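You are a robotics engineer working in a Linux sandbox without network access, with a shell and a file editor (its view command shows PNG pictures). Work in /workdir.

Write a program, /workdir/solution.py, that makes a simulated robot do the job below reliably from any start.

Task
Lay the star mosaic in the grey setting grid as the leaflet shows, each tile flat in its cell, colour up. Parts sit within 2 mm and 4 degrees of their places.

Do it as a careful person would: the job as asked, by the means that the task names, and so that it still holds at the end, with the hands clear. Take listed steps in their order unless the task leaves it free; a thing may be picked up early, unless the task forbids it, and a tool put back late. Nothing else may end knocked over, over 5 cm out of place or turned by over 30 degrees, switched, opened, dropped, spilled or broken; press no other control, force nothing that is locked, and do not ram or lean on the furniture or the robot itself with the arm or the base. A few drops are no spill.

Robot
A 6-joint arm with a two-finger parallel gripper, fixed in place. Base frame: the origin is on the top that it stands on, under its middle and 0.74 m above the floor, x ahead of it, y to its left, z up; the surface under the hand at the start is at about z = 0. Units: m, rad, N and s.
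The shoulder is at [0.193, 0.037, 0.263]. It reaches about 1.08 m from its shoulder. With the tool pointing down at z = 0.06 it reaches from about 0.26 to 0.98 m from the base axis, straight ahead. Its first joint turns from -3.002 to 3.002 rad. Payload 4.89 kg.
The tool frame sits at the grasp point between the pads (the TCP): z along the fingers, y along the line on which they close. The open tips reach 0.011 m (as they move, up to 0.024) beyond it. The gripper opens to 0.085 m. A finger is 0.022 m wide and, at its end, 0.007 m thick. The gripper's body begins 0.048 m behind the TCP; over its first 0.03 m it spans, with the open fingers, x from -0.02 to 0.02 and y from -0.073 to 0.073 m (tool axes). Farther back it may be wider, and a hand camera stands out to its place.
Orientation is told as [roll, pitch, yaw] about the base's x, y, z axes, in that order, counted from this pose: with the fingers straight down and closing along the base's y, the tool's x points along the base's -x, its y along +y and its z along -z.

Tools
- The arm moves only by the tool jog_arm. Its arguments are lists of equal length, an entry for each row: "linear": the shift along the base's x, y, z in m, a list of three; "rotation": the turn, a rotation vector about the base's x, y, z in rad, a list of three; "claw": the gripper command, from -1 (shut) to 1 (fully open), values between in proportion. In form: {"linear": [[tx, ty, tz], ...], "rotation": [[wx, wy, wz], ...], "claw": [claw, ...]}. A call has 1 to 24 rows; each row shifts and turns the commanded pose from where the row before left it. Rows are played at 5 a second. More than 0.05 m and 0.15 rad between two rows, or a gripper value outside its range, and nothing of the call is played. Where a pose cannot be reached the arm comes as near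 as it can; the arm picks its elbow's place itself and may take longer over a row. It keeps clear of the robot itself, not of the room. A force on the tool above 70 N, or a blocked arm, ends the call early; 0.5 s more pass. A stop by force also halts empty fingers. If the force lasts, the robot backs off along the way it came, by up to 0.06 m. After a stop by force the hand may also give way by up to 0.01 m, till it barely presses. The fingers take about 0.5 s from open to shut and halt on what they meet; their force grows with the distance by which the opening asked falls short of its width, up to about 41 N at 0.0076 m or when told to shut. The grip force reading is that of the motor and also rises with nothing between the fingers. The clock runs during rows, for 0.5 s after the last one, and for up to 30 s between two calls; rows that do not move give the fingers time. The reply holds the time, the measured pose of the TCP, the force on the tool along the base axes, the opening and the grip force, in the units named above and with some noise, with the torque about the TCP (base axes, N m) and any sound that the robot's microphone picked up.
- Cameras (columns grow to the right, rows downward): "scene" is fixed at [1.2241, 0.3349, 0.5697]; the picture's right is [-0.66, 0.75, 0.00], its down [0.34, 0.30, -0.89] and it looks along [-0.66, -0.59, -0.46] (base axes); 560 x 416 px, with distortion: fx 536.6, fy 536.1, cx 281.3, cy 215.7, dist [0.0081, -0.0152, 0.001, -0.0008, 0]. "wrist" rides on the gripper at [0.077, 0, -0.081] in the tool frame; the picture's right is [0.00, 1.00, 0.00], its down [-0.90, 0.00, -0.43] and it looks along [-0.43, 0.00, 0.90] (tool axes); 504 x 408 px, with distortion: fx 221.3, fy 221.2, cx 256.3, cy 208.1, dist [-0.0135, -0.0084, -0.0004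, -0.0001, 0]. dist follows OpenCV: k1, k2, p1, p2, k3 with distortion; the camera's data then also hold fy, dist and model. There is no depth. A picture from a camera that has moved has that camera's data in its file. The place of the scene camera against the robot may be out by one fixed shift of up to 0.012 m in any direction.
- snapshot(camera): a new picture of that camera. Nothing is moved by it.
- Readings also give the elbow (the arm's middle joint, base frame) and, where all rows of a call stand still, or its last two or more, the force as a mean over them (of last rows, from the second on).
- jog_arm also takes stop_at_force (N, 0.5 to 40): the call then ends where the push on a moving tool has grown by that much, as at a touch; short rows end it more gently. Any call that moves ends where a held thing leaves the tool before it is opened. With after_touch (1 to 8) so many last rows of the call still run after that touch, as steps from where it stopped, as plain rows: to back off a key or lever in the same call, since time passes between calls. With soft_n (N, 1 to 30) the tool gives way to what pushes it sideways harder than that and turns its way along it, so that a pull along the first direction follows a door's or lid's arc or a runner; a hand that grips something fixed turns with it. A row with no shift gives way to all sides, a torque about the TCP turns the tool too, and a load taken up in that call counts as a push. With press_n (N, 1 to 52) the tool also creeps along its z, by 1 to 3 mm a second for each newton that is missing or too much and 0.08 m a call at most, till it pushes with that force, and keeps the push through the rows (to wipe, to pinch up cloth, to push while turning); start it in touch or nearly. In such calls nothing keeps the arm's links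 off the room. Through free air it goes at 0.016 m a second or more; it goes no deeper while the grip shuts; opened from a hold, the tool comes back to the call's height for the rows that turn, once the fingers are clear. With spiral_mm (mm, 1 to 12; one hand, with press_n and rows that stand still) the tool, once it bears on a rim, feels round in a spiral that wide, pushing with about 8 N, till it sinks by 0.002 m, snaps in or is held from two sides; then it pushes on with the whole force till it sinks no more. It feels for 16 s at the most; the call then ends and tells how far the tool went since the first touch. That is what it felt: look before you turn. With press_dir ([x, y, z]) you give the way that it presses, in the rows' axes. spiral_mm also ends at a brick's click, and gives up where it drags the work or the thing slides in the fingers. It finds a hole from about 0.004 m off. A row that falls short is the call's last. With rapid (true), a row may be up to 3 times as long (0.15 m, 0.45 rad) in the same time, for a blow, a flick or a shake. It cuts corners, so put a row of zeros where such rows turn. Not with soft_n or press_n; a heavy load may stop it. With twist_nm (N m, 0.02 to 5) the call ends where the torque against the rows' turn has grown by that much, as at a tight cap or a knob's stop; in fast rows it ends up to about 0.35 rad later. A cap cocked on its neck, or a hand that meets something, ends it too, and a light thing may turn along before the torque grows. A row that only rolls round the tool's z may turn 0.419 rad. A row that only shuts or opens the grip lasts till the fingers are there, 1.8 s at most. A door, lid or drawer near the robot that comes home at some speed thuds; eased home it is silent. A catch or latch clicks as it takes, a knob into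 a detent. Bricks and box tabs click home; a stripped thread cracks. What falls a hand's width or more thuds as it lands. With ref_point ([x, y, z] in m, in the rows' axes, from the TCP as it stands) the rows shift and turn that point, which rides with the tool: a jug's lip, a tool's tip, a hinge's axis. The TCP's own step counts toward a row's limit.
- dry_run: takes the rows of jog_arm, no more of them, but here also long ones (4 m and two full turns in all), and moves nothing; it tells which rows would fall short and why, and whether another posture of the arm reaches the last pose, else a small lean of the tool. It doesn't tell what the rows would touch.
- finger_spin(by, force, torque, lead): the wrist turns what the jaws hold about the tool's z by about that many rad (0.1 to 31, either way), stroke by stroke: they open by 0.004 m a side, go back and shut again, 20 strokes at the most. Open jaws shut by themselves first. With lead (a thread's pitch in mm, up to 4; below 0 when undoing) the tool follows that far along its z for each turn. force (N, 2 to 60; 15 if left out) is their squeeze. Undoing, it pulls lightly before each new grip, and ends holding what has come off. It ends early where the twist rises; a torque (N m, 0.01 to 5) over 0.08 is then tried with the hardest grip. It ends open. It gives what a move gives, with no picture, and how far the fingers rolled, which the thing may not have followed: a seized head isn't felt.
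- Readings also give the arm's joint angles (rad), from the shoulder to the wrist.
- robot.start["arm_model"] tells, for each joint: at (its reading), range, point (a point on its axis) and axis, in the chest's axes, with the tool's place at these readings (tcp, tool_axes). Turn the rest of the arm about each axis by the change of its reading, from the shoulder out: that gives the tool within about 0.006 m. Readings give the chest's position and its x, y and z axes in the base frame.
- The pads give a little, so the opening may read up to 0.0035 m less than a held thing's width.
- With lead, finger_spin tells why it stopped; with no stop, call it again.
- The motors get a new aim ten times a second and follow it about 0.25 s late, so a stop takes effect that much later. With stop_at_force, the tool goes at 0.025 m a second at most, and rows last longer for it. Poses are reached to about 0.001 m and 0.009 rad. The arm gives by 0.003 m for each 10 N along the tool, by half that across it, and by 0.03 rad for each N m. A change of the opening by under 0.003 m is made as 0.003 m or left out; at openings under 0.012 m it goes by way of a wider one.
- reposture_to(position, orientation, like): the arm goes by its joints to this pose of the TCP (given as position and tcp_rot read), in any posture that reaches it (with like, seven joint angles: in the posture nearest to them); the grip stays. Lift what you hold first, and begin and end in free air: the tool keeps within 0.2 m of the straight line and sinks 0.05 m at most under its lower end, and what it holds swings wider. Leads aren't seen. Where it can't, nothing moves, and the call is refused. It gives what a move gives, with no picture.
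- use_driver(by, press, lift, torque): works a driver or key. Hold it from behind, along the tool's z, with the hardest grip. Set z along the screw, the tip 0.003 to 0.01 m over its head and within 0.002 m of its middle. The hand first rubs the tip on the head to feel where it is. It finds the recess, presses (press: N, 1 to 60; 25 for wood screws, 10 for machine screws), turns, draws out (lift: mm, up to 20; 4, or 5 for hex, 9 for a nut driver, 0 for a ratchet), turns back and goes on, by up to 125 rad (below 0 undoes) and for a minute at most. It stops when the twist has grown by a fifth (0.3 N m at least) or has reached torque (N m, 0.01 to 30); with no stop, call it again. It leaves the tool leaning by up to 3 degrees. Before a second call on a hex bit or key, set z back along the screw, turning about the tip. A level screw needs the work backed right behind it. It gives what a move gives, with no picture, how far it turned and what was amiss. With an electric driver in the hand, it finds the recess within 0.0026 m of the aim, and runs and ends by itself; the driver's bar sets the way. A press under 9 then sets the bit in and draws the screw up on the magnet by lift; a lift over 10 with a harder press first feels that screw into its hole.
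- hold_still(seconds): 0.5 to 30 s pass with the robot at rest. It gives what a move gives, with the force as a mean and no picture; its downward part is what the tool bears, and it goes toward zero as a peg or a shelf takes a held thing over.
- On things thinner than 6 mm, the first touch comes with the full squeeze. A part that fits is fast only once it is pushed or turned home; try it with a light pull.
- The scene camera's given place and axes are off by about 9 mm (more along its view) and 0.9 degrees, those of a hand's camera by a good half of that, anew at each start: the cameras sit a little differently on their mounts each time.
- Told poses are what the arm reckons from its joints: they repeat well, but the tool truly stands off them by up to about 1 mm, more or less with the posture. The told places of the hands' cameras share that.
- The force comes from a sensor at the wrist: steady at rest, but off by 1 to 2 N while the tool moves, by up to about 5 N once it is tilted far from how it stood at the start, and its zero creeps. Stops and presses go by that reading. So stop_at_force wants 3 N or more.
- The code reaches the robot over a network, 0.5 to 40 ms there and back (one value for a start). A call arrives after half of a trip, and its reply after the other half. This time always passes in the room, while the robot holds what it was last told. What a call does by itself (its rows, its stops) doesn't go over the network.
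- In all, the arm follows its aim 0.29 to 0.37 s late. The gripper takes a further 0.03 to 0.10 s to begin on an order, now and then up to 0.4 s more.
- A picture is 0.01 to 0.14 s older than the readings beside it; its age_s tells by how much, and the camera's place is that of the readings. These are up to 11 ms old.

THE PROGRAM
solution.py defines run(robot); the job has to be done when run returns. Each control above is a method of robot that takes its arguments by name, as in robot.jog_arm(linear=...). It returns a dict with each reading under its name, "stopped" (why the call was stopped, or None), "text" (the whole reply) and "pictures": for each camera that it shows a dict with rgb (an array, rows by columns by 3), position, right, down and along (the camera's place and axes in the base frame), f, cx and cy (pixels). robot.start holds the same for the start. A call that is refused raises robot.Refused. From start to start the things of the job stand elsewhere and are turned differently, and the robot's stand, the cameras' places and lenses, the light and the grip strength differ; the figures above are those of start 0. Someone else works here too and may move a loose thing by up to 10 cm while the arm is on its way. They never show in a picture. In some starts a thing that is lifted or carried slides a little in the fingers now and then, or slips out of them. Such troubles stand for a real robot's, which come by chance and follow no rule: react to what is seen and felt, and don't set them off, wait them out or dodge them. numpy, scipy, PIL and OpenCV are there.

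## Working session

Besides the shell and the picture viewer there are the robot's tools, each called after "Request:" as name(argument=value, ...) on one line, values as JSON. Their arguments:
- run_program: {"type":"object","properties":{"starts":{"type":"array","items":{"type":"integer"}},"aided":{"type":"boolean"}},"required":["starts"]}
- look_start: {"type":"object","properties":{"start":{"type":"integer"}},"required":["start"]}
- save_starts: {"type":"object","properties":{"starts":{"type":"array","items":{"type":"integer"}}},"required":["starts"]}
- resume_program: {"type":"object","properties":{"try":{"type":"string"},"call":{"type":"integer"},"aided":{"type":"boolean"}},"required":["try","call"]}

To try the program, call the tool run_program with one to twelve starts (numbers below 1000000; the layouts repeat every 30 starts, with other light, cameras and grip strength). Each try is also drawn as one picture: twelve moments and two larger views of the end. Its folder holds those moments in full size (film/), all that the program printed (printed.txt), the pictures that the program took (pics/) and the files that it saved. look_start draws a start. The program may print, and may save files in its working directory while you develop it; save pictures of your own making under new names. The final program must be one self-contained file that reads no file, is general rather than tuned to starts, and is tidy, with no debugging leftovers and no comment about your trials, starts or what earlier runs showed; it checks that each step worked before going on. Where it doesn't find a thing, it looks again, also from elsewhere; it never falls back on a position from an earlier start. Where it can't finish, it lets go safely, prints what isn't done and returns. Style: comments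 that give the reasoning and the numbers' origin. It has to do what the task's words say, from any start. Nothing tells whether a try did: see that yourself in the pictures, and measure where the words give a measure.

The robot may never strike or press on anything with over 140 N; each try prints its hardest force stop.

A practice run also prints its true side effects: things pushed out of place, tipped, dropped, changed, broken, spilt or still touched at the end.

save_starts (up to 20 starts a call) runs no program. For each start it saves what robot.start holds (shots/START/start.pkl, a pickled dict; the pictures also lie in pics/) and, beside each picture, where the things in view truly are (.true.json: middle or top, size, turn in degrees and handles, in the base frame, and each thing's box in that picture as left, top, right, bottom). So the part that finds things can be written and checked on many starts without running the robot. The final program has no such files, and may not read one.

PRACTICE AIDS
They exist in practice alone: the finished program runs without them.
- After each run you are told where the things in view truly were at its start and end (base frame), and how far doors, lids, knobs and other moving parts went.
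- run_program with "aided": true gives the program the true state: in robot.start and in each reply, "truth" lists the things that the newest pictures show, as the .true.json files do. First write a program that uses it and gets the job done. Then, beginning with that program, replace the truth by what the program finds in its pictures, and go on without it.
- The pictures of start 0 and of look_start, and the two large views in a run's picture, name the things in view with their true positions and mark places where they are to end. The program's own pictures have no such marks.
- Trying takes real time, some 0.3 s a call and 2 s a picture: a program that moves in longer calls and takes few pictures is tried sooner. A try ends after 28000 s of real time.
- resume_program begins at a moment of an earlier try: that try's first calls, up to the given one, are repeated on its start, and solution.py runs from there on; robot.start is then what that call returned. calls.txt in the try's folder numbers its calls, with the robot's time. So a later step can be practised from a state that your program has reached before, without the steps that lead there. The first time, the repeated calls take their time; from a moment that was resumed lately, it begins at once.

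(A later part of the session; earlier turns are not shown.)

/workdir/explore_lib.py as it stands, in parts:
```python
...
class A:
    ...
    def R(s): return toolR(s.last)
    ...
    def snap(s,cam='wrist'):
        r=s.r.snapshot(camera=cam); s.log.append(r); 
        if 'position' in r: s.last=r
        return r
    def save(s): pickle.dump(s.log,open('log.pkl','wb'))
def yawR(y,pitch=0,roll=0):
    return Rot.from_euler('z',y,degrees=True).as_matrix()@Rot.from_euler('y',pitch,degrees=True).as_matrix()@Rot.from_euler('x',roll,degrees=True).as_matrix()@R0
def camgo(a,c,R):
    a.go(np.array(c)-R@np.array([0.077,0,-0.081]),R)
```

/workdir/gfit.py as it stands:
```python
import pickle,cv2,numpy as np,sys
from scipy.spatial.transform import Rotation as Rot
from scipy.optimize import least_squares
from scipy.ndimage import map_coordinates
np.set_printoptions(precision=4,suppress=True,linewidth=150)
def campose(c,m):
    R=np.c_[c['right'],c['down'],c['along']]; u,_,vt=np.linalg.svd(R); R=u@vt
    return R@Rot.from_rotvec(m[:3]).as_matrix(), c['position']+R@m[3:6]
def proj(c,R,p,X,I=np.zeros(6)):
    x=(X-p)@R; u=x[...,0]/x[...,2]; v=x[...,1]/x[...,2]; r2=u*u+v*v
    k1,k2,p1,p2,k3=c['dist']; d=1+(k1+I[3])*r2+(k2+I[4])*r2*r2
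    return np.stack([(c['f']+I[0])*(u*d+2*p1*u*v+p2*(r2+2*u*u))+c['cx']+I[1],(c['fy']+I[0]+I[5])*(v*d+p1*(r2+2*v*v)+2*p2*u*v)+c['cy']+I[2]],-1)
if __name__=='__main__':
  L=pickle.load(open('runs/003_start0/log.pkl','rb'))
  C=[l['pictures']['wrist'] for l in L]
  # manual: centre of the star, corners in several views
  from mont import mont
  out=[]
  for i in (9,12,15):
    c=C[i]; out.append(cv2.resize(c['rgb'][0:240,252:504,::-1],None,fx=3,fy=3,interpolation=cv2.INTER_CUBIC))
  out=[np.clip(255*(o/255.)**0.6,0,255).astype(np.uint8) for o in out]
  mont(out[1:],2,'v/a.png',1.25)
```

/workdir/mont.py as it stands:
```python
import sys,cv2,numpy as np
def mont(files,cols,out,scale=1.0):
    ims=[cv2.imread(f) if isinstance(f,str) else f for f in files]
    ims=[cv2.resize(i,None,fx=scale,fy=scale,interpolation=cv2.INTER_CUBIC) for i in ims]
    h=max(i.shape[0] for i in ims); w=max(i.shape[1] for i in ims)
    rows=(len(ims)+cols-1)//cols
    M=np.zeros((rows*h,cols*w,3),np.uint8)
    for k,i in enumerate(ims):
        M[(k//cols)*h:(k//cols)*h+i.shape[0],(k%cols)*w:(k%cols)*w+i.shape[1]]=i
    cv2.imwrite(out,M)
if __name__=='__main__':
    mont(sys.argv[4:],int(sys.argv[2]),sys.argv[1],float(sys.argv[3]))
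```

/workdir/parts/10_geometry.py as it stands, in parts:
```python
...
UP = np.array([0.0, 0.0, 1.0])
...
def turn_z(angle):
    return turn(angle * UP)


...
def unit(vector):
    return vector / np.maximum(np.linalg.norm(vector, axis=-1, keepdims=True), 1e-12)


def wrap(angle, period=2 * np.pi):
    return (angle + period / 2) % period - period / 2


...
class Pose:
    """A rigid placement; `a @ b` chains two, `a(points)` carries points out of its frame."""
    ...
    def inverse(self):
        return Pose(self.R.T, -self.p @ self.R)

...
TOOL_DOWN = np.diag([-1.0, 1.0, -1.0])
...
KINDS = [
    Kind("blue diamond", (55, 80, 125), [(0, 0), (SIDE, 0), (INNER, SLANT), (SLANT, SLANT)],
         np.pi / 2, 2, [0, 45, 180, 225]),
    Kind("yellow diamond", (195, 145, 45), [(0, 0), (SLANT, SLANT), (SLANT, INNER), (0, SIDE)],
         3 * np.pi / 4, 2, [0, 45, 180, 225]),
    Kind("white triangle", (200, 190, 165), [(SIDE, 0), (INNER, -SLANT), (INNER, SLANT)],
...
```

View /workdir/v/a.png

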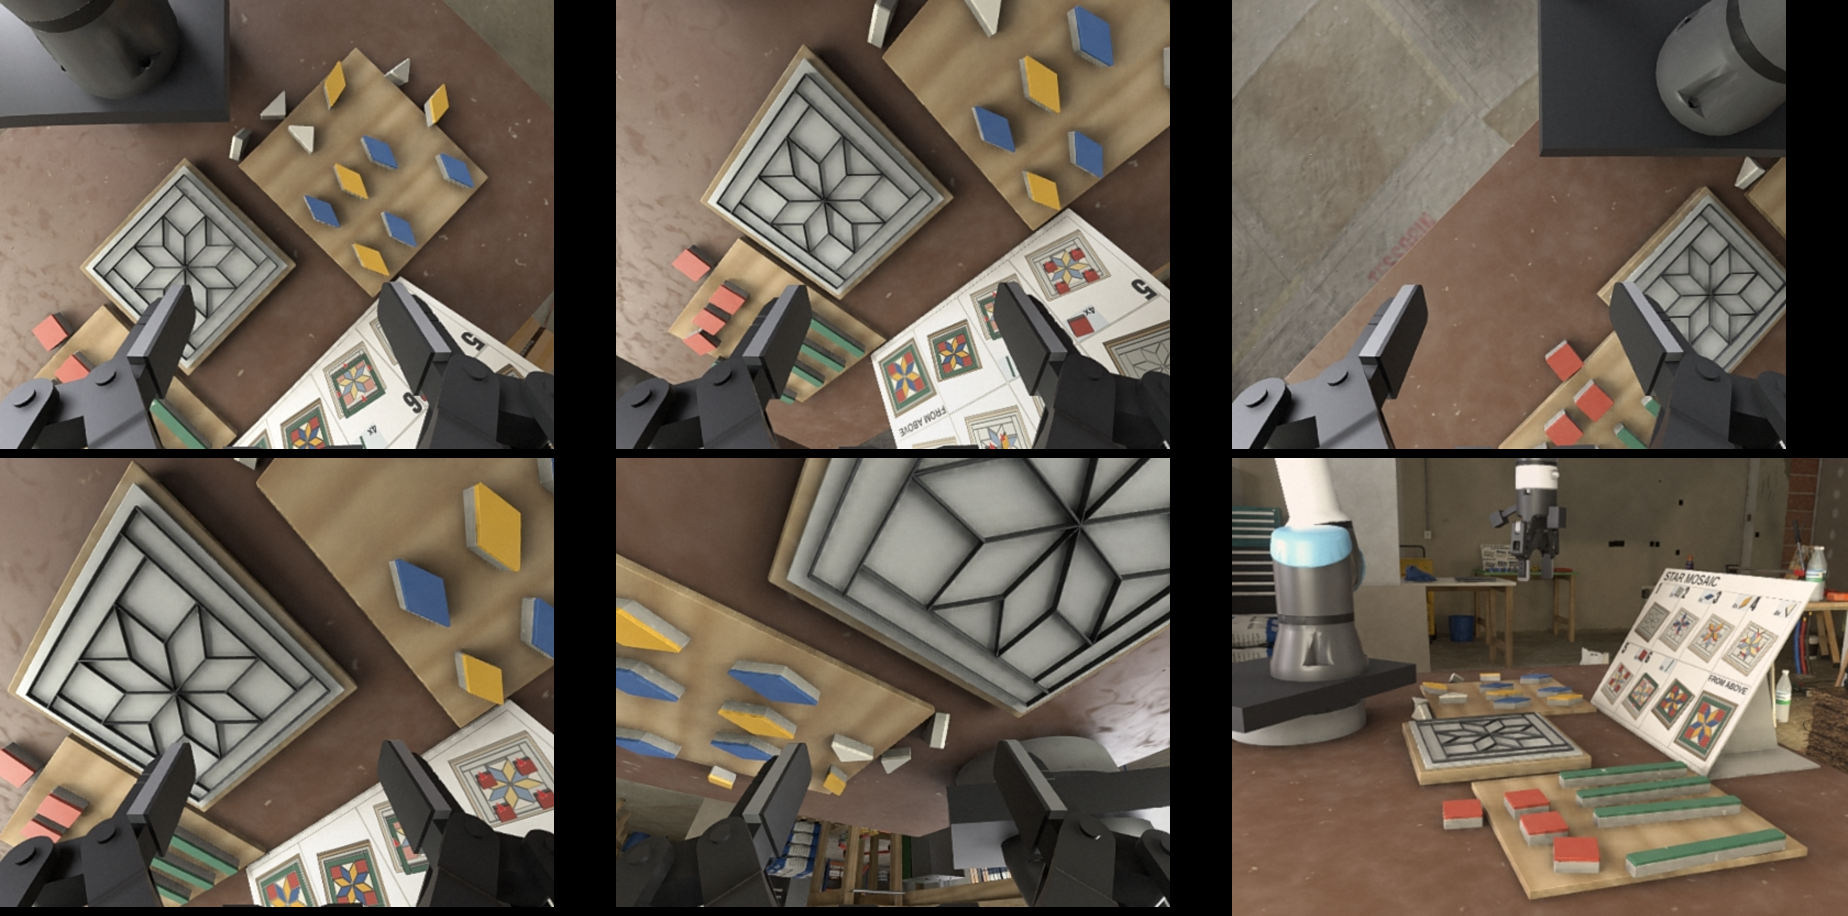

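```bash
cd /workdir; cat explore_lib.py > solution.py; cat >> solution.py <<'E'
import re
def run(robot):
    a=A(robot); import io,contextlib
    def go(*x,**k):
        with contextlib.redirect_stdout(io.StringIO()): a.go(*x,**k)
    def edge(p,R,dirn,claw=0):
        d=np.array(p)-a.p; w=Rot.from_matrix(R@a.R.T).as_rotvec(); dirn=np.array(dirn,float)
        lin=[list(d/2)]*2+[list(dirn*.01)]*22
        r=robot.dry_run(linear=lin,rotation=[list(w/2)]*2+[[0,0,0]]*22,claw=[claw]*24)
        m=re.search(r'\(row (\d+): ([^;]*); short by ([\d.]+)',r['text'])
        if not m: return 'free'
        k=int(m.group(1)); return '%.0f%s'%(1000*abs((np.array(p)+dirn*((k-2)*.01-float(m.group(3))))@dirn),'' if 'body' in m.group(2) else m.group(2)[:7])
    go([.4,-.1,.35]); 
    camgo(a,[.3,0,.35],yawR(0,35)); a.snap()
    camgo(a,[.3,-.2,.3],yawR(0,35)); a.snap()
    camgo(a,[.3,.2,.35],yawR(0,35)); a.snap()
    go([.4,-.1,.3],yawR(0))
    for claw in (1,-.5):
      for yaw in (0,45,90,-90,-170):
        go([.4,-.1,.3],yawR(yaw/2));go([.4,-.1,.3],yawR(yaw),claw=claw)
        print('claw',claw,'yaw',yaw,[(z,edge([.36,-.1,z],yawR(yaw),[-1,0,0],claw)) for z in (.035,.05,.06,.07,.085,.1,.13,.16,.2)],flush=True)
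        go([.4,-.1,.3],yawR(yaw/2))
    for yaw in (0,-90,-170):
        go([.4,-.1,.3],yawR(yaw/2));go([.4,-.1,.3],yawR(yaw))
        print('side yaw',yaw,[(x,z,edge([x,-.36,z],yawR(yaw),[0,1,0],claw)) for x in (.05,.15) for z in (.035,.06,.085)])
        print('y',[(y,edge([.36,y,.06],yawR(yaw),[-1,0,0],claw)) for y in (-.2,-.15,0,.1)])
        go([.4,-.1,.3],yawR(yaw/2))
    a.save()
E
```

```text
(no output)
```

Request:
run_program(starts=[26])

```text
start 26: the program ran to its end; ended at 83 s after 167 calls; force stops 0; side effects: none; picture: runs/007_start26/film.png
truly, at the start (base frame, m): mosaic setting grid middle [0.328, -0.102, 0.014], turned -83.0 degrees; diamond tile middle [0.375, 0.094, 0.017], turned -88.0 degrees; diamond tile middle [0.451, 0.344, 0.008], turned -95.0 degrees; diamond tile middle [0.375, 0.222, 0.017], turned -89.0 degrees; diamond tile middle [0.48, 0.286, 0.017], turned -91.0 degrees; diamond tile middle [0.492, 0.16, 0.017], turned 102.0 degrees; diamond tile middle [0.375, 0.158, 0.017], turned -93.0 degrees; diamond tile middle [0.368, 0.312, 0.017], turned -160.0 degrees; triangle tile middle [0.29, 0.088, 0.017], turned 133.0 degrees; triangle tile middle [0.286, 0.219, 0.017], turned 5.0 degrees; square tile middle [0.274, -0.5, 0.017], turned -88.0 degrees; square tile middle [0.274, -0.433, 0.017], turned -93.0 degrees; square tile middle [0.381, -0.497, 0.017], turned -30.0 degrees; square tile middle [0.205, -0.367, 0.013], turned -108.0 degrees; border tile middle [0.511, -0.534, 0.017], turned -48.0 degrees; border tile middle [0.424, -0.43, 0.017], turned -93.0 degrees
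truly, at the end (base frame, m): mosaic setting grid middle [0.328, -0.102, 0.014], turned -83.0 degrees; diamond tile middle [0.375, 0.094, 0.017], turned -88.0 degrees; diamond tile middle [0.451, 0.344, 0.008], turned -95.0 degrees; diamond tile middle [0.375, 0.222, 0.017], turned -89.0 degrees; diamond tile middle [0.48, 0.286, 0.017], turned -91.0 degrees; diamond tile middle [0.492, 0.16, 0.017], turned 102.0 degrees; diamond tile middle [0.375, 0.158, 0.017], turned -93.0 degrees; diamond tile middle [0.368, 0.312, 0.017], turned -160.0 degrees; triangle tile middle [0.29, 0.088, 0.017], turned 133.0 degrees; triangle tile middle [0.286, 0.219, 0.017], turned 5.0 degrees; square tile middle [0.274, -0.5, 0.017], turned -88.0 degrees; square tile middle [0.274, -0.433, 0.017], turned -93.0 degrees; square tile middle [0.381, -0.497, 0.017], turned -30.0 degrees; square tile middle [0.205, -0.367, 0.013], turned -108.0 degrees; border tile middle [0.511, -0.534, 0.017], turned -48.0 degrees; border tile middle [0.424, -0.43, 0.017], turned -93.0 degrees
go [0.3166 0.     0.2395] [0.3168, -0.0002, 0.2395] [-0.005, 0.613, -0.002] 3.6 [0.2, 0.5, 1.5] 0.0852 []
go [ 0.3166 -0.2     0.1895] [0.3171, -0.2, 0.189] [0.011, 0.609, -0.002] 5.2 [0.2, 1.4, 1.6] 0.0852 []
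go [0.3166 0.2    0.2395] [0.3149, 0.1989, 0.2394] [-0.016, 0.611, -0.002] 7.7 [0.5, 0.1, 0.8] 0.0852 []
claw 1 yaw 0 [(0.035, '323'), (0.05, '320'), (0.06, '316'), (0.07, '314'), (0.085, '310'), (0.1, '305'), (0.13, '285'), (0.16, '249'), (0.2, '244')]
claw 1 yaw 45 [(0.035, '325'), (0.05, '321'), (0.06, '319'), (0.07, '316'), (0.085, '311'), (0.1, '306'), (0.13, '286'), (0.16, '252'), (0.2, '243')]
claw 1 yaw 90 [(0.035, '324'), (0.05, '320'), (0.06, '316'), (0.07, '314'), (0.085, '310'), (0.1, '305'), (0.13, '285'), (0.16, '250'), (0.2, '228')]
claw 1 yaw -90 [(0.035, '326'), (0.05, '323'), (0.06, '319'), (0.07, '316'), (0.085, '313'), (0.1, '308'), (0.13, '288'), (0.16, '259'), (0.2, '251')]
claw 1 yaw -170 [(0.035, '324'), (0.05, '321'), (0.06, '318'), (0.07, '315'), (0.085, '311'), (0.1, '306'), (0.13, '286'), (0.16, '251'), (0.2, '248')]
claw -0.5 yaw 0 [(0.035, '324'), (0.05, '320'), (0.06, '318'), (0.07, '315'), (0.085, '311'), (0.1, '305'), (0.13, '286'), (0.16, '251'), (0.2, '239')]
claw -0.5 yaw 45 [(0.035, '324'), (0.05, '320'), (0.06, '316'), (0.07, '314'), (0.085, '310'), (0.1, '305'), (0.13, '285'), (0.16, '250'), (0.2, '234')]
claw -0.5 yaw 90 [(0.035, '325'), (0.05, '321'), (0.06, '318'), (0.07, '315'), (0.085, '311'), (0.1, '306'), (0.13, '286'), (0.16, '252'), (0.2, '229')]
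claw -0.5 yaw -90 [(0.035, '324'), (0.05, '320'), (0.06, '318'), (0.07, '315'), (0.085, '311'), (0.1, '305'), (0.13, '286'), (0.16, '258'), (0.2, '250')]
claw -0.5 yaw -170 [(0.035, '325'), (0.05, '321'), (0.06, '319'), (0.07, '316'), (0.085, '312'), (0.1, '306'), (0.13, '288'), (0.16, '253'), (0.2, '240')]
side yaw 0 [(0.05, 0.035, '432'), (0.05, 0.06, '425'), (0.05, 0.085, '421'), (0.15, 0.035, '282'), (0.15, 0.06, '270'), (0.15, 0.085, '256')]
y [(-0.2, '252'), (-0.15, '293'), (0, '336'), (0.1, '317')]
side yaw -90 [(0.05, 0.035, '432'), (0.05, 0.06, '425'), (0.05, 0.085, '421'), (0.15, 0.035, '269'), (0.15, 0.06, '261'), (0.15, 0.085, '255')]
y [(-0.2, '251'), (-0.15, '293'), (0, '338'), (0.1, '319')]
side yaw -170 [(0.05, 0.035, '432'), (0.05, 0.06, '425'), (0.05, 0.085, '421'), (0.15, 0.035, '282'), (0.15, 0.06, '269'), (0.15, 0.085, '255')]
y [(-0.2, '250'), (-0.15, '291'), (0, '336'), (0.1, '317')]
```

```bash
cd /workdir
python3 - <<'E'
from gfit import *
L=pickle.load(open('runs/006_start17/log.pkl','rb')); C=[l['pictures']['wrist'] for l in L]
def hit(c,u,z):
    R,p=campose(c,np.zeros(6)); return least_squares(lambda X:proj(c,R,p,np.r_[X,z])-u,[.2,0]).x
for z in (.07,.08,.09,.1,.11): print(z,hit(C[0],np.array([228,120])/1.1,z),hit(C[2],np.array([308,155])/1.1,z),hit(C[2],np.array([545,155])/1.1,z),hit(C[0],np.array([3,128])/1.1,z))
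sc=pickle.load(open('shots/17/start.pkl','rb'))['pictures']['scene']
for z in (.06,.07,.08,.09,.1,.11): print(z,[np.round(proj(sc,*campose(sc,np.zeros(6)),np.array([x,y,z]))*1.1+[1232,458]) for x,y in((.16,.14),(.16,-.14))])
E
cat explore_lib.py > solution.py; cat >> solution.py <<'E'
import re
def run(robot):
    a=A(robot); import io,contextlib
    def go(*x,**k):
        with contextlib.redirect_stdout(io.StringIO()): a.go(*x,**k)
    def edge(p,R,dirn,claw=0):
        d=np.array(p)-a.p; w=Rot.from_matrix(R@a.R.T).as_rotvec(); dirn=np.array(dirn,float)
        lin=[list(d/2)]*2+[list(dirn*.01)]*22
        r=robot.dry_run(linear=lin,rotation=[list(w/2)]*2+[[0,0,0]]*22,claw=[claw]*24)
        m=re.search(r'\(row (\d+): ([^;]*); short by ([\d.]+)',r['text'])
        if not m: return 'free'
        k=int(m.group(1)); return '%.0f%s'%(1000*abs((np.array(p)+dirn*((k-2)*.01-float(m.group(3))))@dirn),'' if 'body' in m.group(2) else m.group(2)[:7])
    go([.36,-.1,.3],yawR(0))
    for z in (.3,.25,.2):
        go([.36,-.1,z],yawR(-90)); q=a.last['joint angles']; print(q)
        try:
            a.last=robot.reposture_to(position=[.36,-.1,z],orientation=[0,0,1.571],like=[q[0],q[1]+.4,0,q[3]-.3,-1,-1.571,q[6]]); print(a.last['text']); break
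        except robot.Refused as e: print('refused',e)
    a.snap('scene')
    for claw in (-.5,1):
      for yaw in (90,45,0,135,180,225):
        go([.36,-.1,.15],yawR(yaw),claw=claw)
        print('claw',claw,'yaw',yaw,a.last['joint angles'][4:],[(z,edge([.36,-.1,z],yawR(yaw),[-1,0,0],claw)) for z in (.04,.06,.085,.13)],'y0',edge([.36,0,.06],yawR(yaw),[-1,0,0],claw),'side',[edge([x,-.36,.04],yawR(yaw),[0,1,0],claw) for x in (.1,.2)],flush=True)
      go([.36,-.1,.15],yawR(90))
    print('far',[edge([.55,-.1,z],yawR(90),[1,0,0]) for z in (.04,.085,.13)])
    a.save()
E
```

```text
0.07 [0.1517 0.1293] [ 0.1517 -0.2135] [0.1486 0.1194] [ 0.1566 -0.1906]
0.08 [0.1562 0.1315] [ 0.1547 -0.2146] [0.1517 0.1082] [ 0.161  -0.1787]
0.09 [0.1606 0.1337] [ 0.1577 -0.2157] [0.1547 0.097 ] [ 0.1653 -0.1668]
0.1 [0.1651 0.1359] [ 0.1606 -0.2168] [0.1578 0.0858] [ 0.1697 -0.1549]
0.11 [0.1696 0.138 ] [ 0.1636 -0.2179] [0.1609 0.0746] [ 0.174 -0.143]
0.06 [array([1428.,  697.]), array([1300.,  740.])]
0.07 [array([1427.,  692.]), array([1300.,  733.])]
0.08 [array([1427.,  686.]), array([1299.,  726.])]
0.09 [array([1427.,  681.]), array([1298.,  719.])]
0.1 [array([1427.,  675.]), array([1298.,  712.])]
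0.11 [array([1426.,  670.]), array([1297.,  705.])]
```

Request:
run_program(starts=[26])

```text
start 26: the program ran to its end; ended at 37 s after 105 calls; force stops 0; side effects: none; picture: runs/008_start26/film.png
truly, at the start (base frame, m): mosaic setting grid middle [0.328, -0.102, 0.014], turned -83.0 degrees; diamond tile middle [0.375, 0.094, 0.017], turned -88.0 degrees; diamond tile middle [0.451, 0.344, 0.008], turned -95.0 degrees; diamond tile middle [0.375, 0.222, 0.017], turned -89.0 degrees; diamond tile middle [0.48, 0.286, 0.017], turned -91.0 degrees; diamond tile middle [0.492, 0.16, 0.017], turned 102.0 degrees; diamond tile middle [0.375, 0.158, 0.017], turned -93.0 degrees; diamond tile middle [0.368, 0.312, 0.017], turned -160.0 degrees; triangle tile middle [0.29, 0.088, 0.017], turned 133.0 degrees; triangle tile middle [0.286, 0.219, 0.017], turned 5.0 degrees; square tile middle [0.274, -0.5, 0.017], turned -88.0 degrees; square tile middle [0.274, -0.433, 0.017], turned -93.0 degrees; square tile middle [0.381, -0.497, 0.017], turned -30.0 degrees; square tile middle [0.205, -0.367, 0.013], turned -108.0 degrees; border tile middle [0.511, -0.534, 0.017], turned -48.0 degrees; border tile middle [0.424, -0.43, 0.017], turned -93.0 degrees
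truly, at the end (base frame, m): mosaic setting grid middle [0.328, -0.102, 0.014], turned -83.0 degrees; diamond tile middle [0.375, 0.094, 0.017], turned -88.0 degrees; diamond tile middle [0.451, 0.344, 0.008], turned -95.0 degrees; diamond tile middle [0.375, 0.222, 0.017], turned -89.0 degrees; diamond tile middle [0.48, 0.286, 0.017], turned -91.0 degrees; diamond tile middle [0.492, 0.16, 0.017], turned 102.0 degrees; diamond tile middle [0.375, 0.158, 0.017], turned -93.0 degrees; diamond tile middle [0.215, 0.212, 0.014], turned -64.0 degrees; diamond tile middle [0.368, 0.312, 0.017], turned -160.0 degrees; triangle tile middle [0.197, 0.126, 0.008], turned 37.0 degrees; triangle tile middle [0.29, 0.088, 0.017], turned 133.0 degrees; triangle tile middle [0.286, 0.219, 0.017], turned 5.0 degrees; triangle tile middle [0.219, 0.317, 0.015], turned 111.0 degrees; square tile middle [0.274, -0.5, 0.017], turned -88.0 degrees; square tile middle [0.274, -0.433, 0.017], turned -93.0 degrees; square tile middle [0.381, -0.497, 0.017], turned -30.0 degrees
[-0.761, -0.469, 0.0, 2.297, 1.827, 1.571, 0.812]
t: 9.5
position: [0.3596, -0.1003, 0.2997]
tcp_rot: [0.0, -0.002, 1.569]
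wrist_force: [0.0, -0.3, 0.2]
wrist_torque: [0.04, 0.01, 0.0]
gripper_width: 0.0852
grip_force: 0.0
joint angles: [-0.761, -0.471, 0.0, 2.299, 1.827, 1.571, -2.332]
elbow: [-0.0748, 0.1379, 0.6419]
chest position: [0.0001, -0.0, 0.263]
chest axes: [[1.0, 0.0, 0.0], [0.0, 1.0, 0.0], [0.0, 0.0, 1.0]]
claw -0.5 yaw 90 [2.386, 1.571, -2.328] [(0.04, '325'), (0.06, '319'), (0.085, '310'), (0.13, '289')] y0 338 side ['528joint 6', '399joint 6']
claw -0.5 yaw 45 [2.407, 1.578, -1.546] [(0.04, '324'), (0.06, '318'), (0.085, '310'), (0.13, '286')] y0 336 side ['347', '254']
claw -0.5 yaw 0 [2.402, 1.573, -0.752] [(0.04, '325'), (0.06, '319'), (0.085, '310'), (0.13, '288')] y0 338 side ['351', '245']
claw -0.5 yaw 135 [2.389, 1.571, -3.061] [(0.04, '388joint 6'), (0.06, '381joint 6'), (0.085, '381joint 6'), (0.13, '376joint 6')] y0 338 side ['561joint 6', '530joint 6']
claw -0.5 yaw 180 [2.395, 1.58, -3.058] [(0.04, '424joint 6'), (0.06, '414joint 6'), (0.085, '402joint 6'), (0.13, '380joint 6')] y0 433joint 6 side ['563joint 6', '533joint 6']
claw -0.5 yaw 225 [2.395, 1.58, -3.058] [(0.04, '424joint 6'), (0.06, '414joint 6'), (0.085, '402joint 6'), (0.13, '380joint 6')] y0 435joint 6 side ['563joint 6', '533joint 6']
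claw 1 yaw 90 [2.395, 1.566, -2.337] [(0.04, '325'), (0.06, '320'), (0.085, '310'), (0.13, '288')] y0 338 side ['526joint 6', '392joint 6']
claw 1 yaw 45 [2.402, 1.58, -1.534] [(0.04, '324'), (0.06, '319'), (0.085, '310'), (0.13, '286')] y0 338 side ['350', '272']
claw 1 yaw 0 [2.396, 1.564, -0.77] [(0.04, '325'), (0.06, '319'), (0.085, '310'), (0.13, '288')] y0 338 side ['351', '246']
claw 1 yaw 135 [2.396, 1.569, -3.061] [(0.04, '388joint 6'), (0.06, '382joint 6'), (0.085, '381joint 6'), (0.13, '376joint 6')] y0 336 side ['560joint 6', '530joint 6']
claw 1 yaw 180 [2.402, 1.576, -3.061] [(0.04, '424joint 6'), (0.06, '414joint 6'), (0.085, '402joint 6'), (0.13, '380joint 6')] y0 434joint 6 side ['562joint 6', '532joint 6']
claw 1 yaw 225 [2.402, 1.576, -3.058] [(0.04, '425joint 6'), (0.06, '415joint 6'), (0.085, '402joint 6'), (0.13, '380joint 6')] y0 436joint 6 side ['562joint 6', '533joint 6']
far ['free', 'free', 'free']
```

```bash
cd /workdir; cat > parts/20_kinematics.py <<'E'


# ---------------------------------------------------------------- kinematics
OUTWARD, INWARD = 1, -1     # the wrist's two postures, named by the sign of its middle joint


def spin(axis, angle):
    """Rodrigues' formula; much quicker than Rotation in the solver's inner loop."""
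    x, y, z = axis
    K = np.array([[0, -z, y], [z, 0, -x], [-y, x, 0]])
    return np.eye(3) + np.sin(angle) * K + (1 - np.cos(angle)) * K @ K


class Kinematics:
    """The arm's own model, used to foresee joint limits and where the wrist will be."""

    def __init__(self, start):
        model = start["arm_model"]
        axes = np.array(model["axis"], float)
        self.used = np.flatnonzero(np.linalg.norm(axes, axis=1) > 0.5)
        chest = Pose(np.array(start["chest axes"]).T, start["chest position"])
        self.axes = unit(axes[self.used] @ chest.R.T)
        self.points = chest(np.array(model["point"])[self.used])
        self.home = np.array(model["at"])[self.used]
        self.low, self.high = np.array(model["range"])[self.used].T
        self.tool = chest @ Pose(np.array(model["tool_axes"]).T, model["tcp"])
        self.pivot = self.points[0, :2]
        # The wrist stands to the side of the plane in which the arm swings.
        self.aside = (self.points[5] - self.points[0]) @ self.axes[1]
        self.upper, self.fore = (np.linalg.norm(np.cross(self.points[k + 1] - self.points[k],
                                                         self.axes[1])) for k in (1, 2))

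    def forward(self, q):
        R, p, points, axes = np.eye(3), np.zeros(3), [], []
        for axis, point, angle in zip(self.axes, self.points, q - self.home):
            points.append(R @ point + p)
            axes.append(R @ axis)
            R = R @ spin(axis, angle)
            p = points[-1] - R @ point
        return Pose(R, p) @ self.tool, np.array(points), np.array(axes)

    def solve(self, pose, posture):
        """Joint angles and joint points for a tool pose (elbow up), or None if out of reach.
        This is the closed form for a wrist whose three axes do not meet in one point."""
        offset = self.tool.inverse()
        hand = pose(offset(self.points[5]))
        last_link = np.linalg.norm(self.points[5] - self.points[4])
        tool_z = pose.R[:, 2]
        crossing = hand - tool_z * ((self.points[5] - self.points[4]) @ self.tool.R[:, 2])
        dx, dy = crossing[:2] - self.pivot
        radius = np.hypot(dx, dy)
        if radius <= abs(self.aside):
            return None
        q0 = np.arctan2(dy, dx) - np.arcsin(self.aside / radius)
        ahead = np.array([np.cos(q0), np.sin(q0), 0.0])
        side = np.cross(UP, ahead)
        return q0, ahead, side, last_link
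E
python3 - <<'E'
import pickle,numpy as np
np.set_printoptions(precision=4,suppress=True,linewidth=150)
from scipy.spatial.transform import Rotation as Rot
for s in (0,17,24):
    m=pickle.load(open(f'shots/{s}/start.pkl','rb'))['arm_model']; q=np.array(m['at']); Q=Rot.from_euler('z',-q[0]).as_matrix()
    print(q); print(np.c_[(np.array(m['point'])-[.06,0,0])@Q.T,np.array(m['axis'])@Q.T],(np.array(m['tcp'])-[.06,0,0])@Q.T)
E
```

```text
[-1.2996  0.2517  0.      1.7953  2.0473  1.5712 -1.2997]
[[ 0.      0.      0.      0.      0.      1.    ]
 [-0.      0.1381  0.      0.      1.      0.    ]
 [-0.      0.1381  0.      0.      0.      0.    ]
 [ 0.1058  0.007   0.4116  0.      1.      0.    ]
 [ 0.4543  0.0069  0.232  -0.     -1.      0.    ]
 [ 0.4543  0.134   0.232  -1.      0.     -0.0004]
 [ 0.5543  0.134   0.132   0.0004 -0.0003 -1.    ]] [ 0.5543  0.1339 -0.01  ]
[ 0.6437 -0.1702  0.      2.234   2.0661  1.5687  0.6466]
[[ 0.      0.      0.      0.      0.      1.    ]
 [ 0.      0.138   0.     -0.      1.      0.    ]
 [ 0.      0.138   0.      0.      0.      0.    ]
 [-0.072   0.007   0.4189 -0.      1.      0.    ]
 [ 0.2733  0.0071  0.2334  0.     -1.      0.    ]
 [ 0.2733  0.134   0.2334 -1.     -0.     -0.0024]
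 [ 0.3736  0.1342  0.1336  0.0023  0.0021 -1.    ]] [ 0.3739  0.1345 -0.0084]
[ 0.392  -0.1304  0.      1.9598  1.8293  1.5678  0.3972]
[[ 0.      0.      0.      0.      0.      1.    ]
 [ 0.      0.138   0.      0.0001  1.      0.    ]
 [ 0.      0.138   0.      0.      0.      0.    ]
 [-0.0553  0.0071  0.4214  0.0001  1.      0.    ]
 [ 0.3237  0.007   0.3212 -0.0001 -1.      0.    ]
 [ 0.3237  0.134   0.3212 -1.      0.0001  0.    ]
 [ 0.4237  0.1343  0.2212  0.0001  0.003  -1.    ]] [0.4237 0.1347 0.0792]
```

```bash
cd /workdir; cat > parts/20_kinematics.py <<'E'


# ---------------------------------------------------------------- kinematics
OUTWARD, INWARD = 1, -1     # the hand stands beyond the wrist, or is folded in before it


class Kinematics:
    """The arm's joints in closed form, with the link lengths taken from its own model."""

    def __init__(self, start):
        model = start["arm_model"]
        axes = np.array(model["axis"], float)
        self.used = np.flatnonzero(np.linalg.norm(axes, axis=1) > 0.5)
        self.count = len(axes)
        points, axes = np.array(model["point"])[self.used], axes[self.used]
        self.low, self.high = np.array(model["range"])[self.used].T
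        self.shoulder = points[0] + start["chest position"]
        self.upper, self.fore = (np.linalg.norm(np.cross(points[k + 1] - points[k], axes[1]))
                                 for k in (1, 2))
        self.aside = (points[4] - points[0]) @ axes[1]
        self.wrist = abs((points[5] - points[4]) @ axes[4])
        self.hand = (model["tcp"] - points[4]) @ axes[5]

    def solve(self, pose, posture):
        """Joint angles (elbow up) and the places of the elbow and of the three wrist joints,
        or None where the links cannot meet."""
        x, z = pose.R[:, 0], pose.R[:, 2]
        last = pose.p - self.hand * z
        dx, dy, _ = last - self.shoulder
        radius = np.hypot(dx, dy)
        if radius <= self.aside:
            return None
        swing = np.arctan2(dy, dx) - np.arcsin(self.aside / radius)
        ahead = np.array([np.cos(swing), np.sin(swing), 0.0])
        side = np.array([-ahead[1], ahead[0], 0.0])
        axis = posture * unit(np.cross(side, z))
        middle = last + self.wrist * axis
        first = middle - self.aside * side
        out, up = (first - self.shoulder) @ ahead, first[2] - self.shoulder[2]
        cosine = (out ** 2 + up ** 2 - self.upper ** 2 - self.fore ** 2) / (
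            2 * self.upper * self.fore)
        if abs(cosine) >= 1:
            return None
        bend = np.arccos(cosine)
        lift = np.arctan2(out, up) - np.arctan2(self.fore * np.sin(bend),
                                                self.upper + self.fore * cosine)
        centre = (self.low[3] + self.high[3]) / 2
        pitch = centre + wrap(lift + bend - np.arctan2(axis[2], -axis @ ahead) - centre)
        roll = np.arctan2(np.cross(axis, x) @ z, axis @ x)
        joints = np.array([swing, lift, bend, pitch, posture * np.arccos(side @ z), roll])
        elbow = self.shoulder + self.upper * (np.sin(lift) * ahead + np.cos(lift) * UP)
        return joints, np.array([elbow, first, middle, last])

    def allows(self, joints):
        """Inside the ranges with a margin. The elbow stays 0.15 rad from straight, and short
        of 2.75 rad, just past which the wrist meets the shoulder."""
        return (np.all(joints > self.low + 0.08) and np.all(joints < self.high - 0.08)
                and 0.15 < joints[2] < 2.75 and abs(joints[5]) < 2.9
                and 0.45 < abs(joints[4]) < np.pi - 0.45)

    def as_read(self, joints):
        reading = np.zeros(self.count)
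        reading[self.used] = joints
        return reading.tolist()
E
cat parts/10_geometry.py parts/20_kinematics.py > k.py; python3 - <<'E'
from k import *
import pickle
np.set_printoptions(precision=3,suppress=True,linewidth=150)
for s in (0,17,24):
    d=pickle.load(open(f'shots/{s}/start.pkl','rb')); K=Kinematics(d)
    P=Pose(Rotation.from_euler('xyz',d['tcp_rot']).as_matrix()@TOOL_DOWN,d['position'])
    print(K.solve(P,1)[0],d['joint angles'],K.solve(P,-1)[0])
print(K.upper,K.fore,K.aside,K.wrist,K.hand)
for z in (.05,.1,.15,.2,.25,.3):
    print(z,[x for x in np.arange(.2,.9,.05).round(2).tolist() if (r:=K.solve(Pose(turn_z(2)@TOOL_DOWN,[x,0,z]),-1)) and K.allows(r[0])])
for k in KINDS: print(k.name,k.corners[:,:2].ravel()*1000,k.width,k.cells[0].p)
E
cat k.py explore_lib.py > solution.py; cat >> solution.py <<'E'
import re
def run(robot):
    a=A(robot); import io,contextlib; K=Kinematics(robot.start)
    def go(*x,**k):
        with contextlib.redirect_stdout(io.StringIO()): a.go(*x,**k)
    def edge(p,R,dirn,claw=0):
        d=np.array(p)-a.p; w=Rot.from_matrix(R@a.R.T).as_rotvec(); dirn=np.array(dirn,float)
        lin=[list(d/2)]*2+[list(dirn*.01)]*22
        r=robot.dry_run(linear=lin,rotation=[list(w/2)]*2+[[0,0,0]]*22,claw=[claw]*24)
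        m=re.search(r'\(row (\d+): ([^;]*); short by ([\d.]+)',r['text'])
        if not m: return 'free'
        k=int(m.group(1)); return '%.0f%s'%(1000*abs((np.array(p)+dirn*((k-2)*.01-float(m.group(3))))@dirn),'' if 'body' in m.group(2) else m.group(2)[:7])
    go([.36,-.1,.3],yawR(0))
    for z in (.22,.18,.15):
        go([.36,-.1,z],yawR(-90)); q=K.as_read(K.solve(Pose(yawR(90),[.36,-.1,z]),-1)[0]); print(a.last['joint angles'],np.round(q,2))
        try:
            a.last=robot.reposture_to(position=[.36,-.1,z],orientation=[0,0,1.571],like=q); print(a.last['t'],a.last['joint angles'],a.last['stopped'])
            if a.last['joint angles'][5]<0: break
        except robot.Refused as e: print('refused',e)
    else: return
    for claw in (-.5,1):
      for yaw in (90,45,0,135,180,225):
        go([.36,-.1,.15],yawR(90),claw=claw)
        go([.36,-.1,.15],yawR(yaw),claw=claw)
        print('claw',claw,'yaw',yaw,a.last['joint angles'][4:],[(z,edge([.36,-.1,z],yawR(yaw),[-1,0,0],claw)) for z in (.04,.06,.085,.13)],'y0',edge([.36,0,.06],yawR(yaw),[-1,0,0],claw),flush=True)
    go([.36,-.1,.2],yawR(90))
    q=K.as_read(K.solve(Pose(yawR(-90),[.36,-.1,.2]),1)[0])
    a.last=robot.reposture_to(position=[.36,-.1,.2],orientation=[0,0,-1.571],like=q); print(a.last['t'],a.last['joint angles'],a.last['stopped'])
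E
```

```text
[-1.3    0.252  1.794  2.047  1.571 -1.3  ] [-1.3, 0.251, 0.0, 1.796, 2.047, 1.571, -1.3] [-1.3    0.7    1.111 -1.33  -1.571  1.842]
[ 0.644 -0.171  2.234  2.065  1.568  0.646] [0.644, -0.171, 0.0, 2.234, 2.066, 1.569, 0.648] [ 0.644  0.291  1.738 -1.111 -1.568 -2.496]
[ 0.391 -0.131  1.961  1.829  1.566  0.396] [0.393, -0.131, 0.0, 1.96, 1.829, 1.567, 0.398] [ 0.391  0.335  1.442  4.919 -1.566 -2.745]
0.4250273944377313 0.39204453316155446 0.1340035 0.10001065999999999 0.24200760999999998
0.05 [0.25, 0.3, 0.35, 0.4, 0.45, 0.5, 0.55, 0.6, 0.65]
0.1 [0.25, 0.3, 0.35, 0.4, 0.45, 0.5, 0.55, 0.6, 0.65]
0.15 [0.2, 0.25, 0.3, 0.35, 0.4, 0.45, 0.5, 0.55, 0.6]
0.2 [0.2, 0.25, 0.3, 0.35, 0.4, 0.45, 0.5]
0.25 [0.3, 0.35, 0.4, 0.75]
0.3 [0.7]
blue diamond [-35.642 -14.763   6.115 -14.763  35.642  14.763  -6.115  14.763] 0.02952691193458118 [0.039 0.016 0.016]
yellow diamond [-35.642 -14.763   6.115 -14.763  35.642  14.763  -6.115  14.763] 0.029526911934581186 [0.016 0.039 0.016]
white triangle [ -0.    -14.453  28.906  14.453 -28.906  14.453] 0.02890559159102154 [ 0.063 -0.     0.016]
red square [ 21.5 -21.5  21.5  21.5 -21.5  21.5 -21.5 -21.5] 0.043000000000000003 [0.056 0.056 0.016]
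green bar [ 87.527  -9.     87.527   9.    -87.527   9.    -87.527  -9.   ] 0.018000000000000044 [0.089 0.011 0.016]
```

Request:
run_program(starts=[26])

```text
start 26: the program ran to its end; ended at 76 s after 89 calls; force stops 0; side effects: none; picture: runs/009_start26/film.png
truly, at the start (base frame, m): mosaic setting grid middle [0.328, -0.102, 0.014], turned -83.0 degrees; diamond tile middle [0.375, 0.094, 0.017], turned -88.0 degrees; diamond tile middle [0.451, 0.344, 0.008], turned -95.0 degrees; diamond tile middle [0.375, 0.222, 0.017], turned -89.0 degrees; diamond tile middle [0.48, 0.286, 0.017], turned -91.0 degrees; diamond tile middle [0.492, 0.16, 0.017], turned 102.0 degrees; diamond tile middle [0.375, 0.158, 0.017], turned -93.0 degrees; diamond tile middle [0.368, 0.312, 0.017], turned -160.0 degrees; triangle tile middle [0.29, 0.088, 0.017], turned 133.0 degrees; triangle tile middle [0.286, 0.219, 0.017], turned 5.0 degrees; square tile middle [0.274, -0.5, 0.017], turned -88.0 degrees; square tile middle [0.274, -0.433, 0.017], turned -93.0 degrees; square tile middle [0.381, -0.497, 0.017], turned -30.0 degrees; square tile middle [0.205, -0.367, 0.013], turned -108.0 degrees; border tile middle [0.511, -0.534, 0.017], turned -48.0 degrees; border tile middle [0.424, -0.43, 0.017], turned -93.0 degrees
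truly, at the end (base frame, m): mosaic setting grid middle [0.328, -0.102, 0.014], turned -83.0 degrees; diamond tile middle [0.375, 0.094, 0.017], turned -88.0 degrees; diamond tile middle [0.451, 0.344, 0.008], turned -95.0 degrees; diamond tile middle [0.375, 0.222, 0.017], turned -89.0 degrees; diamond tile middle [0.48, 0.286, 0.017], turned -91.0 degrees; diamond tile middle [0.492, 0.16, 0.017], turned 102.0 degrees; diamond tile middle [0.375, 0.158, 0.017], turned -93.0 degrees; diamond tile middle [0.368, 0.312, 0.017], turned -160.0 degrees; triangle tile middle [0.29, 0.088, 0.017], turned 133.0 degrees; triangle tile middle [0.286, 0.219, 0.017], turned 5.0 degrees; square tile middle [0.274, -0.5, 0.017], turned -88.0 degrees; square tile middle [0.274, -0.433, 0.017], turned -93.0 degrees; square tile middle [0.381, -0.497, 0.017], turned -30.0 degrees; square tile middle [0.205, -0.367, 0.013], turned -108.0 degrees; border tile middle [0.511, -0.534, 0.017], turned -48.0 degrees; border tile middle [0.424, -0.43, 0.017], turned -93.0 degrees
[-0.763, -0.368, 0.0, 2.464, 2.1, 1.567, 0.808] [-0.76  0.15  0.    2.02 -0.97 -1.57  0.81]
9.6 [-0.761, 0.15, 0.0, 2.021, -0.974, -1.571, 0.81] None
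claw -0.5 yaw 90 [-0.768, -1.567, 0.808] [(0.04, '220'), (0.06, '218'), (0.085, '215'), (0.13, '226')] y0 246
claw -0.5 yaw 45 [-0.771, -1.569, 1.593] [(0.04, '220'), (0.06, '218'), (0.085, '210'), (0.13, '210')] y0 246
claw -0.5 yaw 0 [-0.777, -1.576, 2.391] [(0.04, '220'), (0.06, '218'), (0.085, '210'), (0.13, '219')] y0 251
claw -0.5 yaw 135 [-0.775, -1.574, 0.03] [(0.04, '221'), (0.06, '219'), (0.085, '210'), (0.13, '224')] y0 248
claw -0.5 yaw 180 [-0.777, -1.571, -0.757] [(0.04, '220'), (0.06, '218'), (0.085, '210'), (0.13, '219')] y0 248
claw -0.5 yaw 225 [-0.775, -1.573, -1.546] [(0.04, '220'), (0.06, '218'), (0.085, '210'), (0.13, '210')] y0 246
claw 1 yaw 90 [-0.771, -1.567, 0.806] [(0.04, '226'), (0.06, '226'), (0.085, '214'), (0.13, '225')] y0 246
claw 1 yaw 45 [-0.77, -1.574, 1.6] [(0.04, '220'), (0.06, '218'), (0.085, '210'), (0.13, '220')] y0 248
claw 1 yaw 0 [-0.771, -1.567, 2.374] [(0.04, '219'), (0.06, '218'), (0.085, '210'), (0.13, '229')] y0 250
claw 1 yaw 135 [-0.77, -1.571, 0.033] [(0.04, '221'), (0.06, '219'), (0.085, '210'), (0.13, '224')] y0 248
claw 1 yaw 180 [-0.777, -1.576, -0.757] [(0.04, '221'), (0.06, '219'), (0.085, '210'), (0.13, '230')] y0 248
claw 1 yaw 225 [-0.773, -1.569, -1.55] [(0.04, '220'), (0.06, '218'), (0.085, '210'), (0.13, '220')] y0 248
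76.0 [-0.759, -0.323, 0.0, 2.501, 2.175, 1.571, 0.812] None
```

```bash
cd /workdir
python3 - <<'E'
from gfit import *
from mont import mont
L=pickle.load(open('runs/007_start26/log.pkl','rb')); C=[l['pictures']['wrist'] for l in L]
C+=[pickle.load(open(f'shots/{s}/start.pkl','rb'))['pictures']['scene'] for s in (26,2,0)]
out=[]
for c in C:
    im=np.clip(255*(c['rgb'][:,:,::-1]/255.)**.6,0,255).astype(np.uint8).copy()
    for z,col in ((.095,(0,255,255)),(.12,(0,255,0))):
        P=np.array([[-.1,.13,z],[.16,.13,z],[.16,-.21,z],[-.1,-.21,z]]); P=np.vstack([np.linspace(P[i],P[i+1],20) for i in range(3)])
        R,p=campose(c,np.zeros(6)); x=(P-p)@R; P=P[np.hypot(x[:,0],x[:,1])<1.5*x[:,2]]
        cv2.polylines(im,[proj(c,R,p,P).astype(np.int32)],False,col,1)
    out.append(im[:300])
mont(out,3,'v/a.png',1.1)
E
```

```text
(no output)
```

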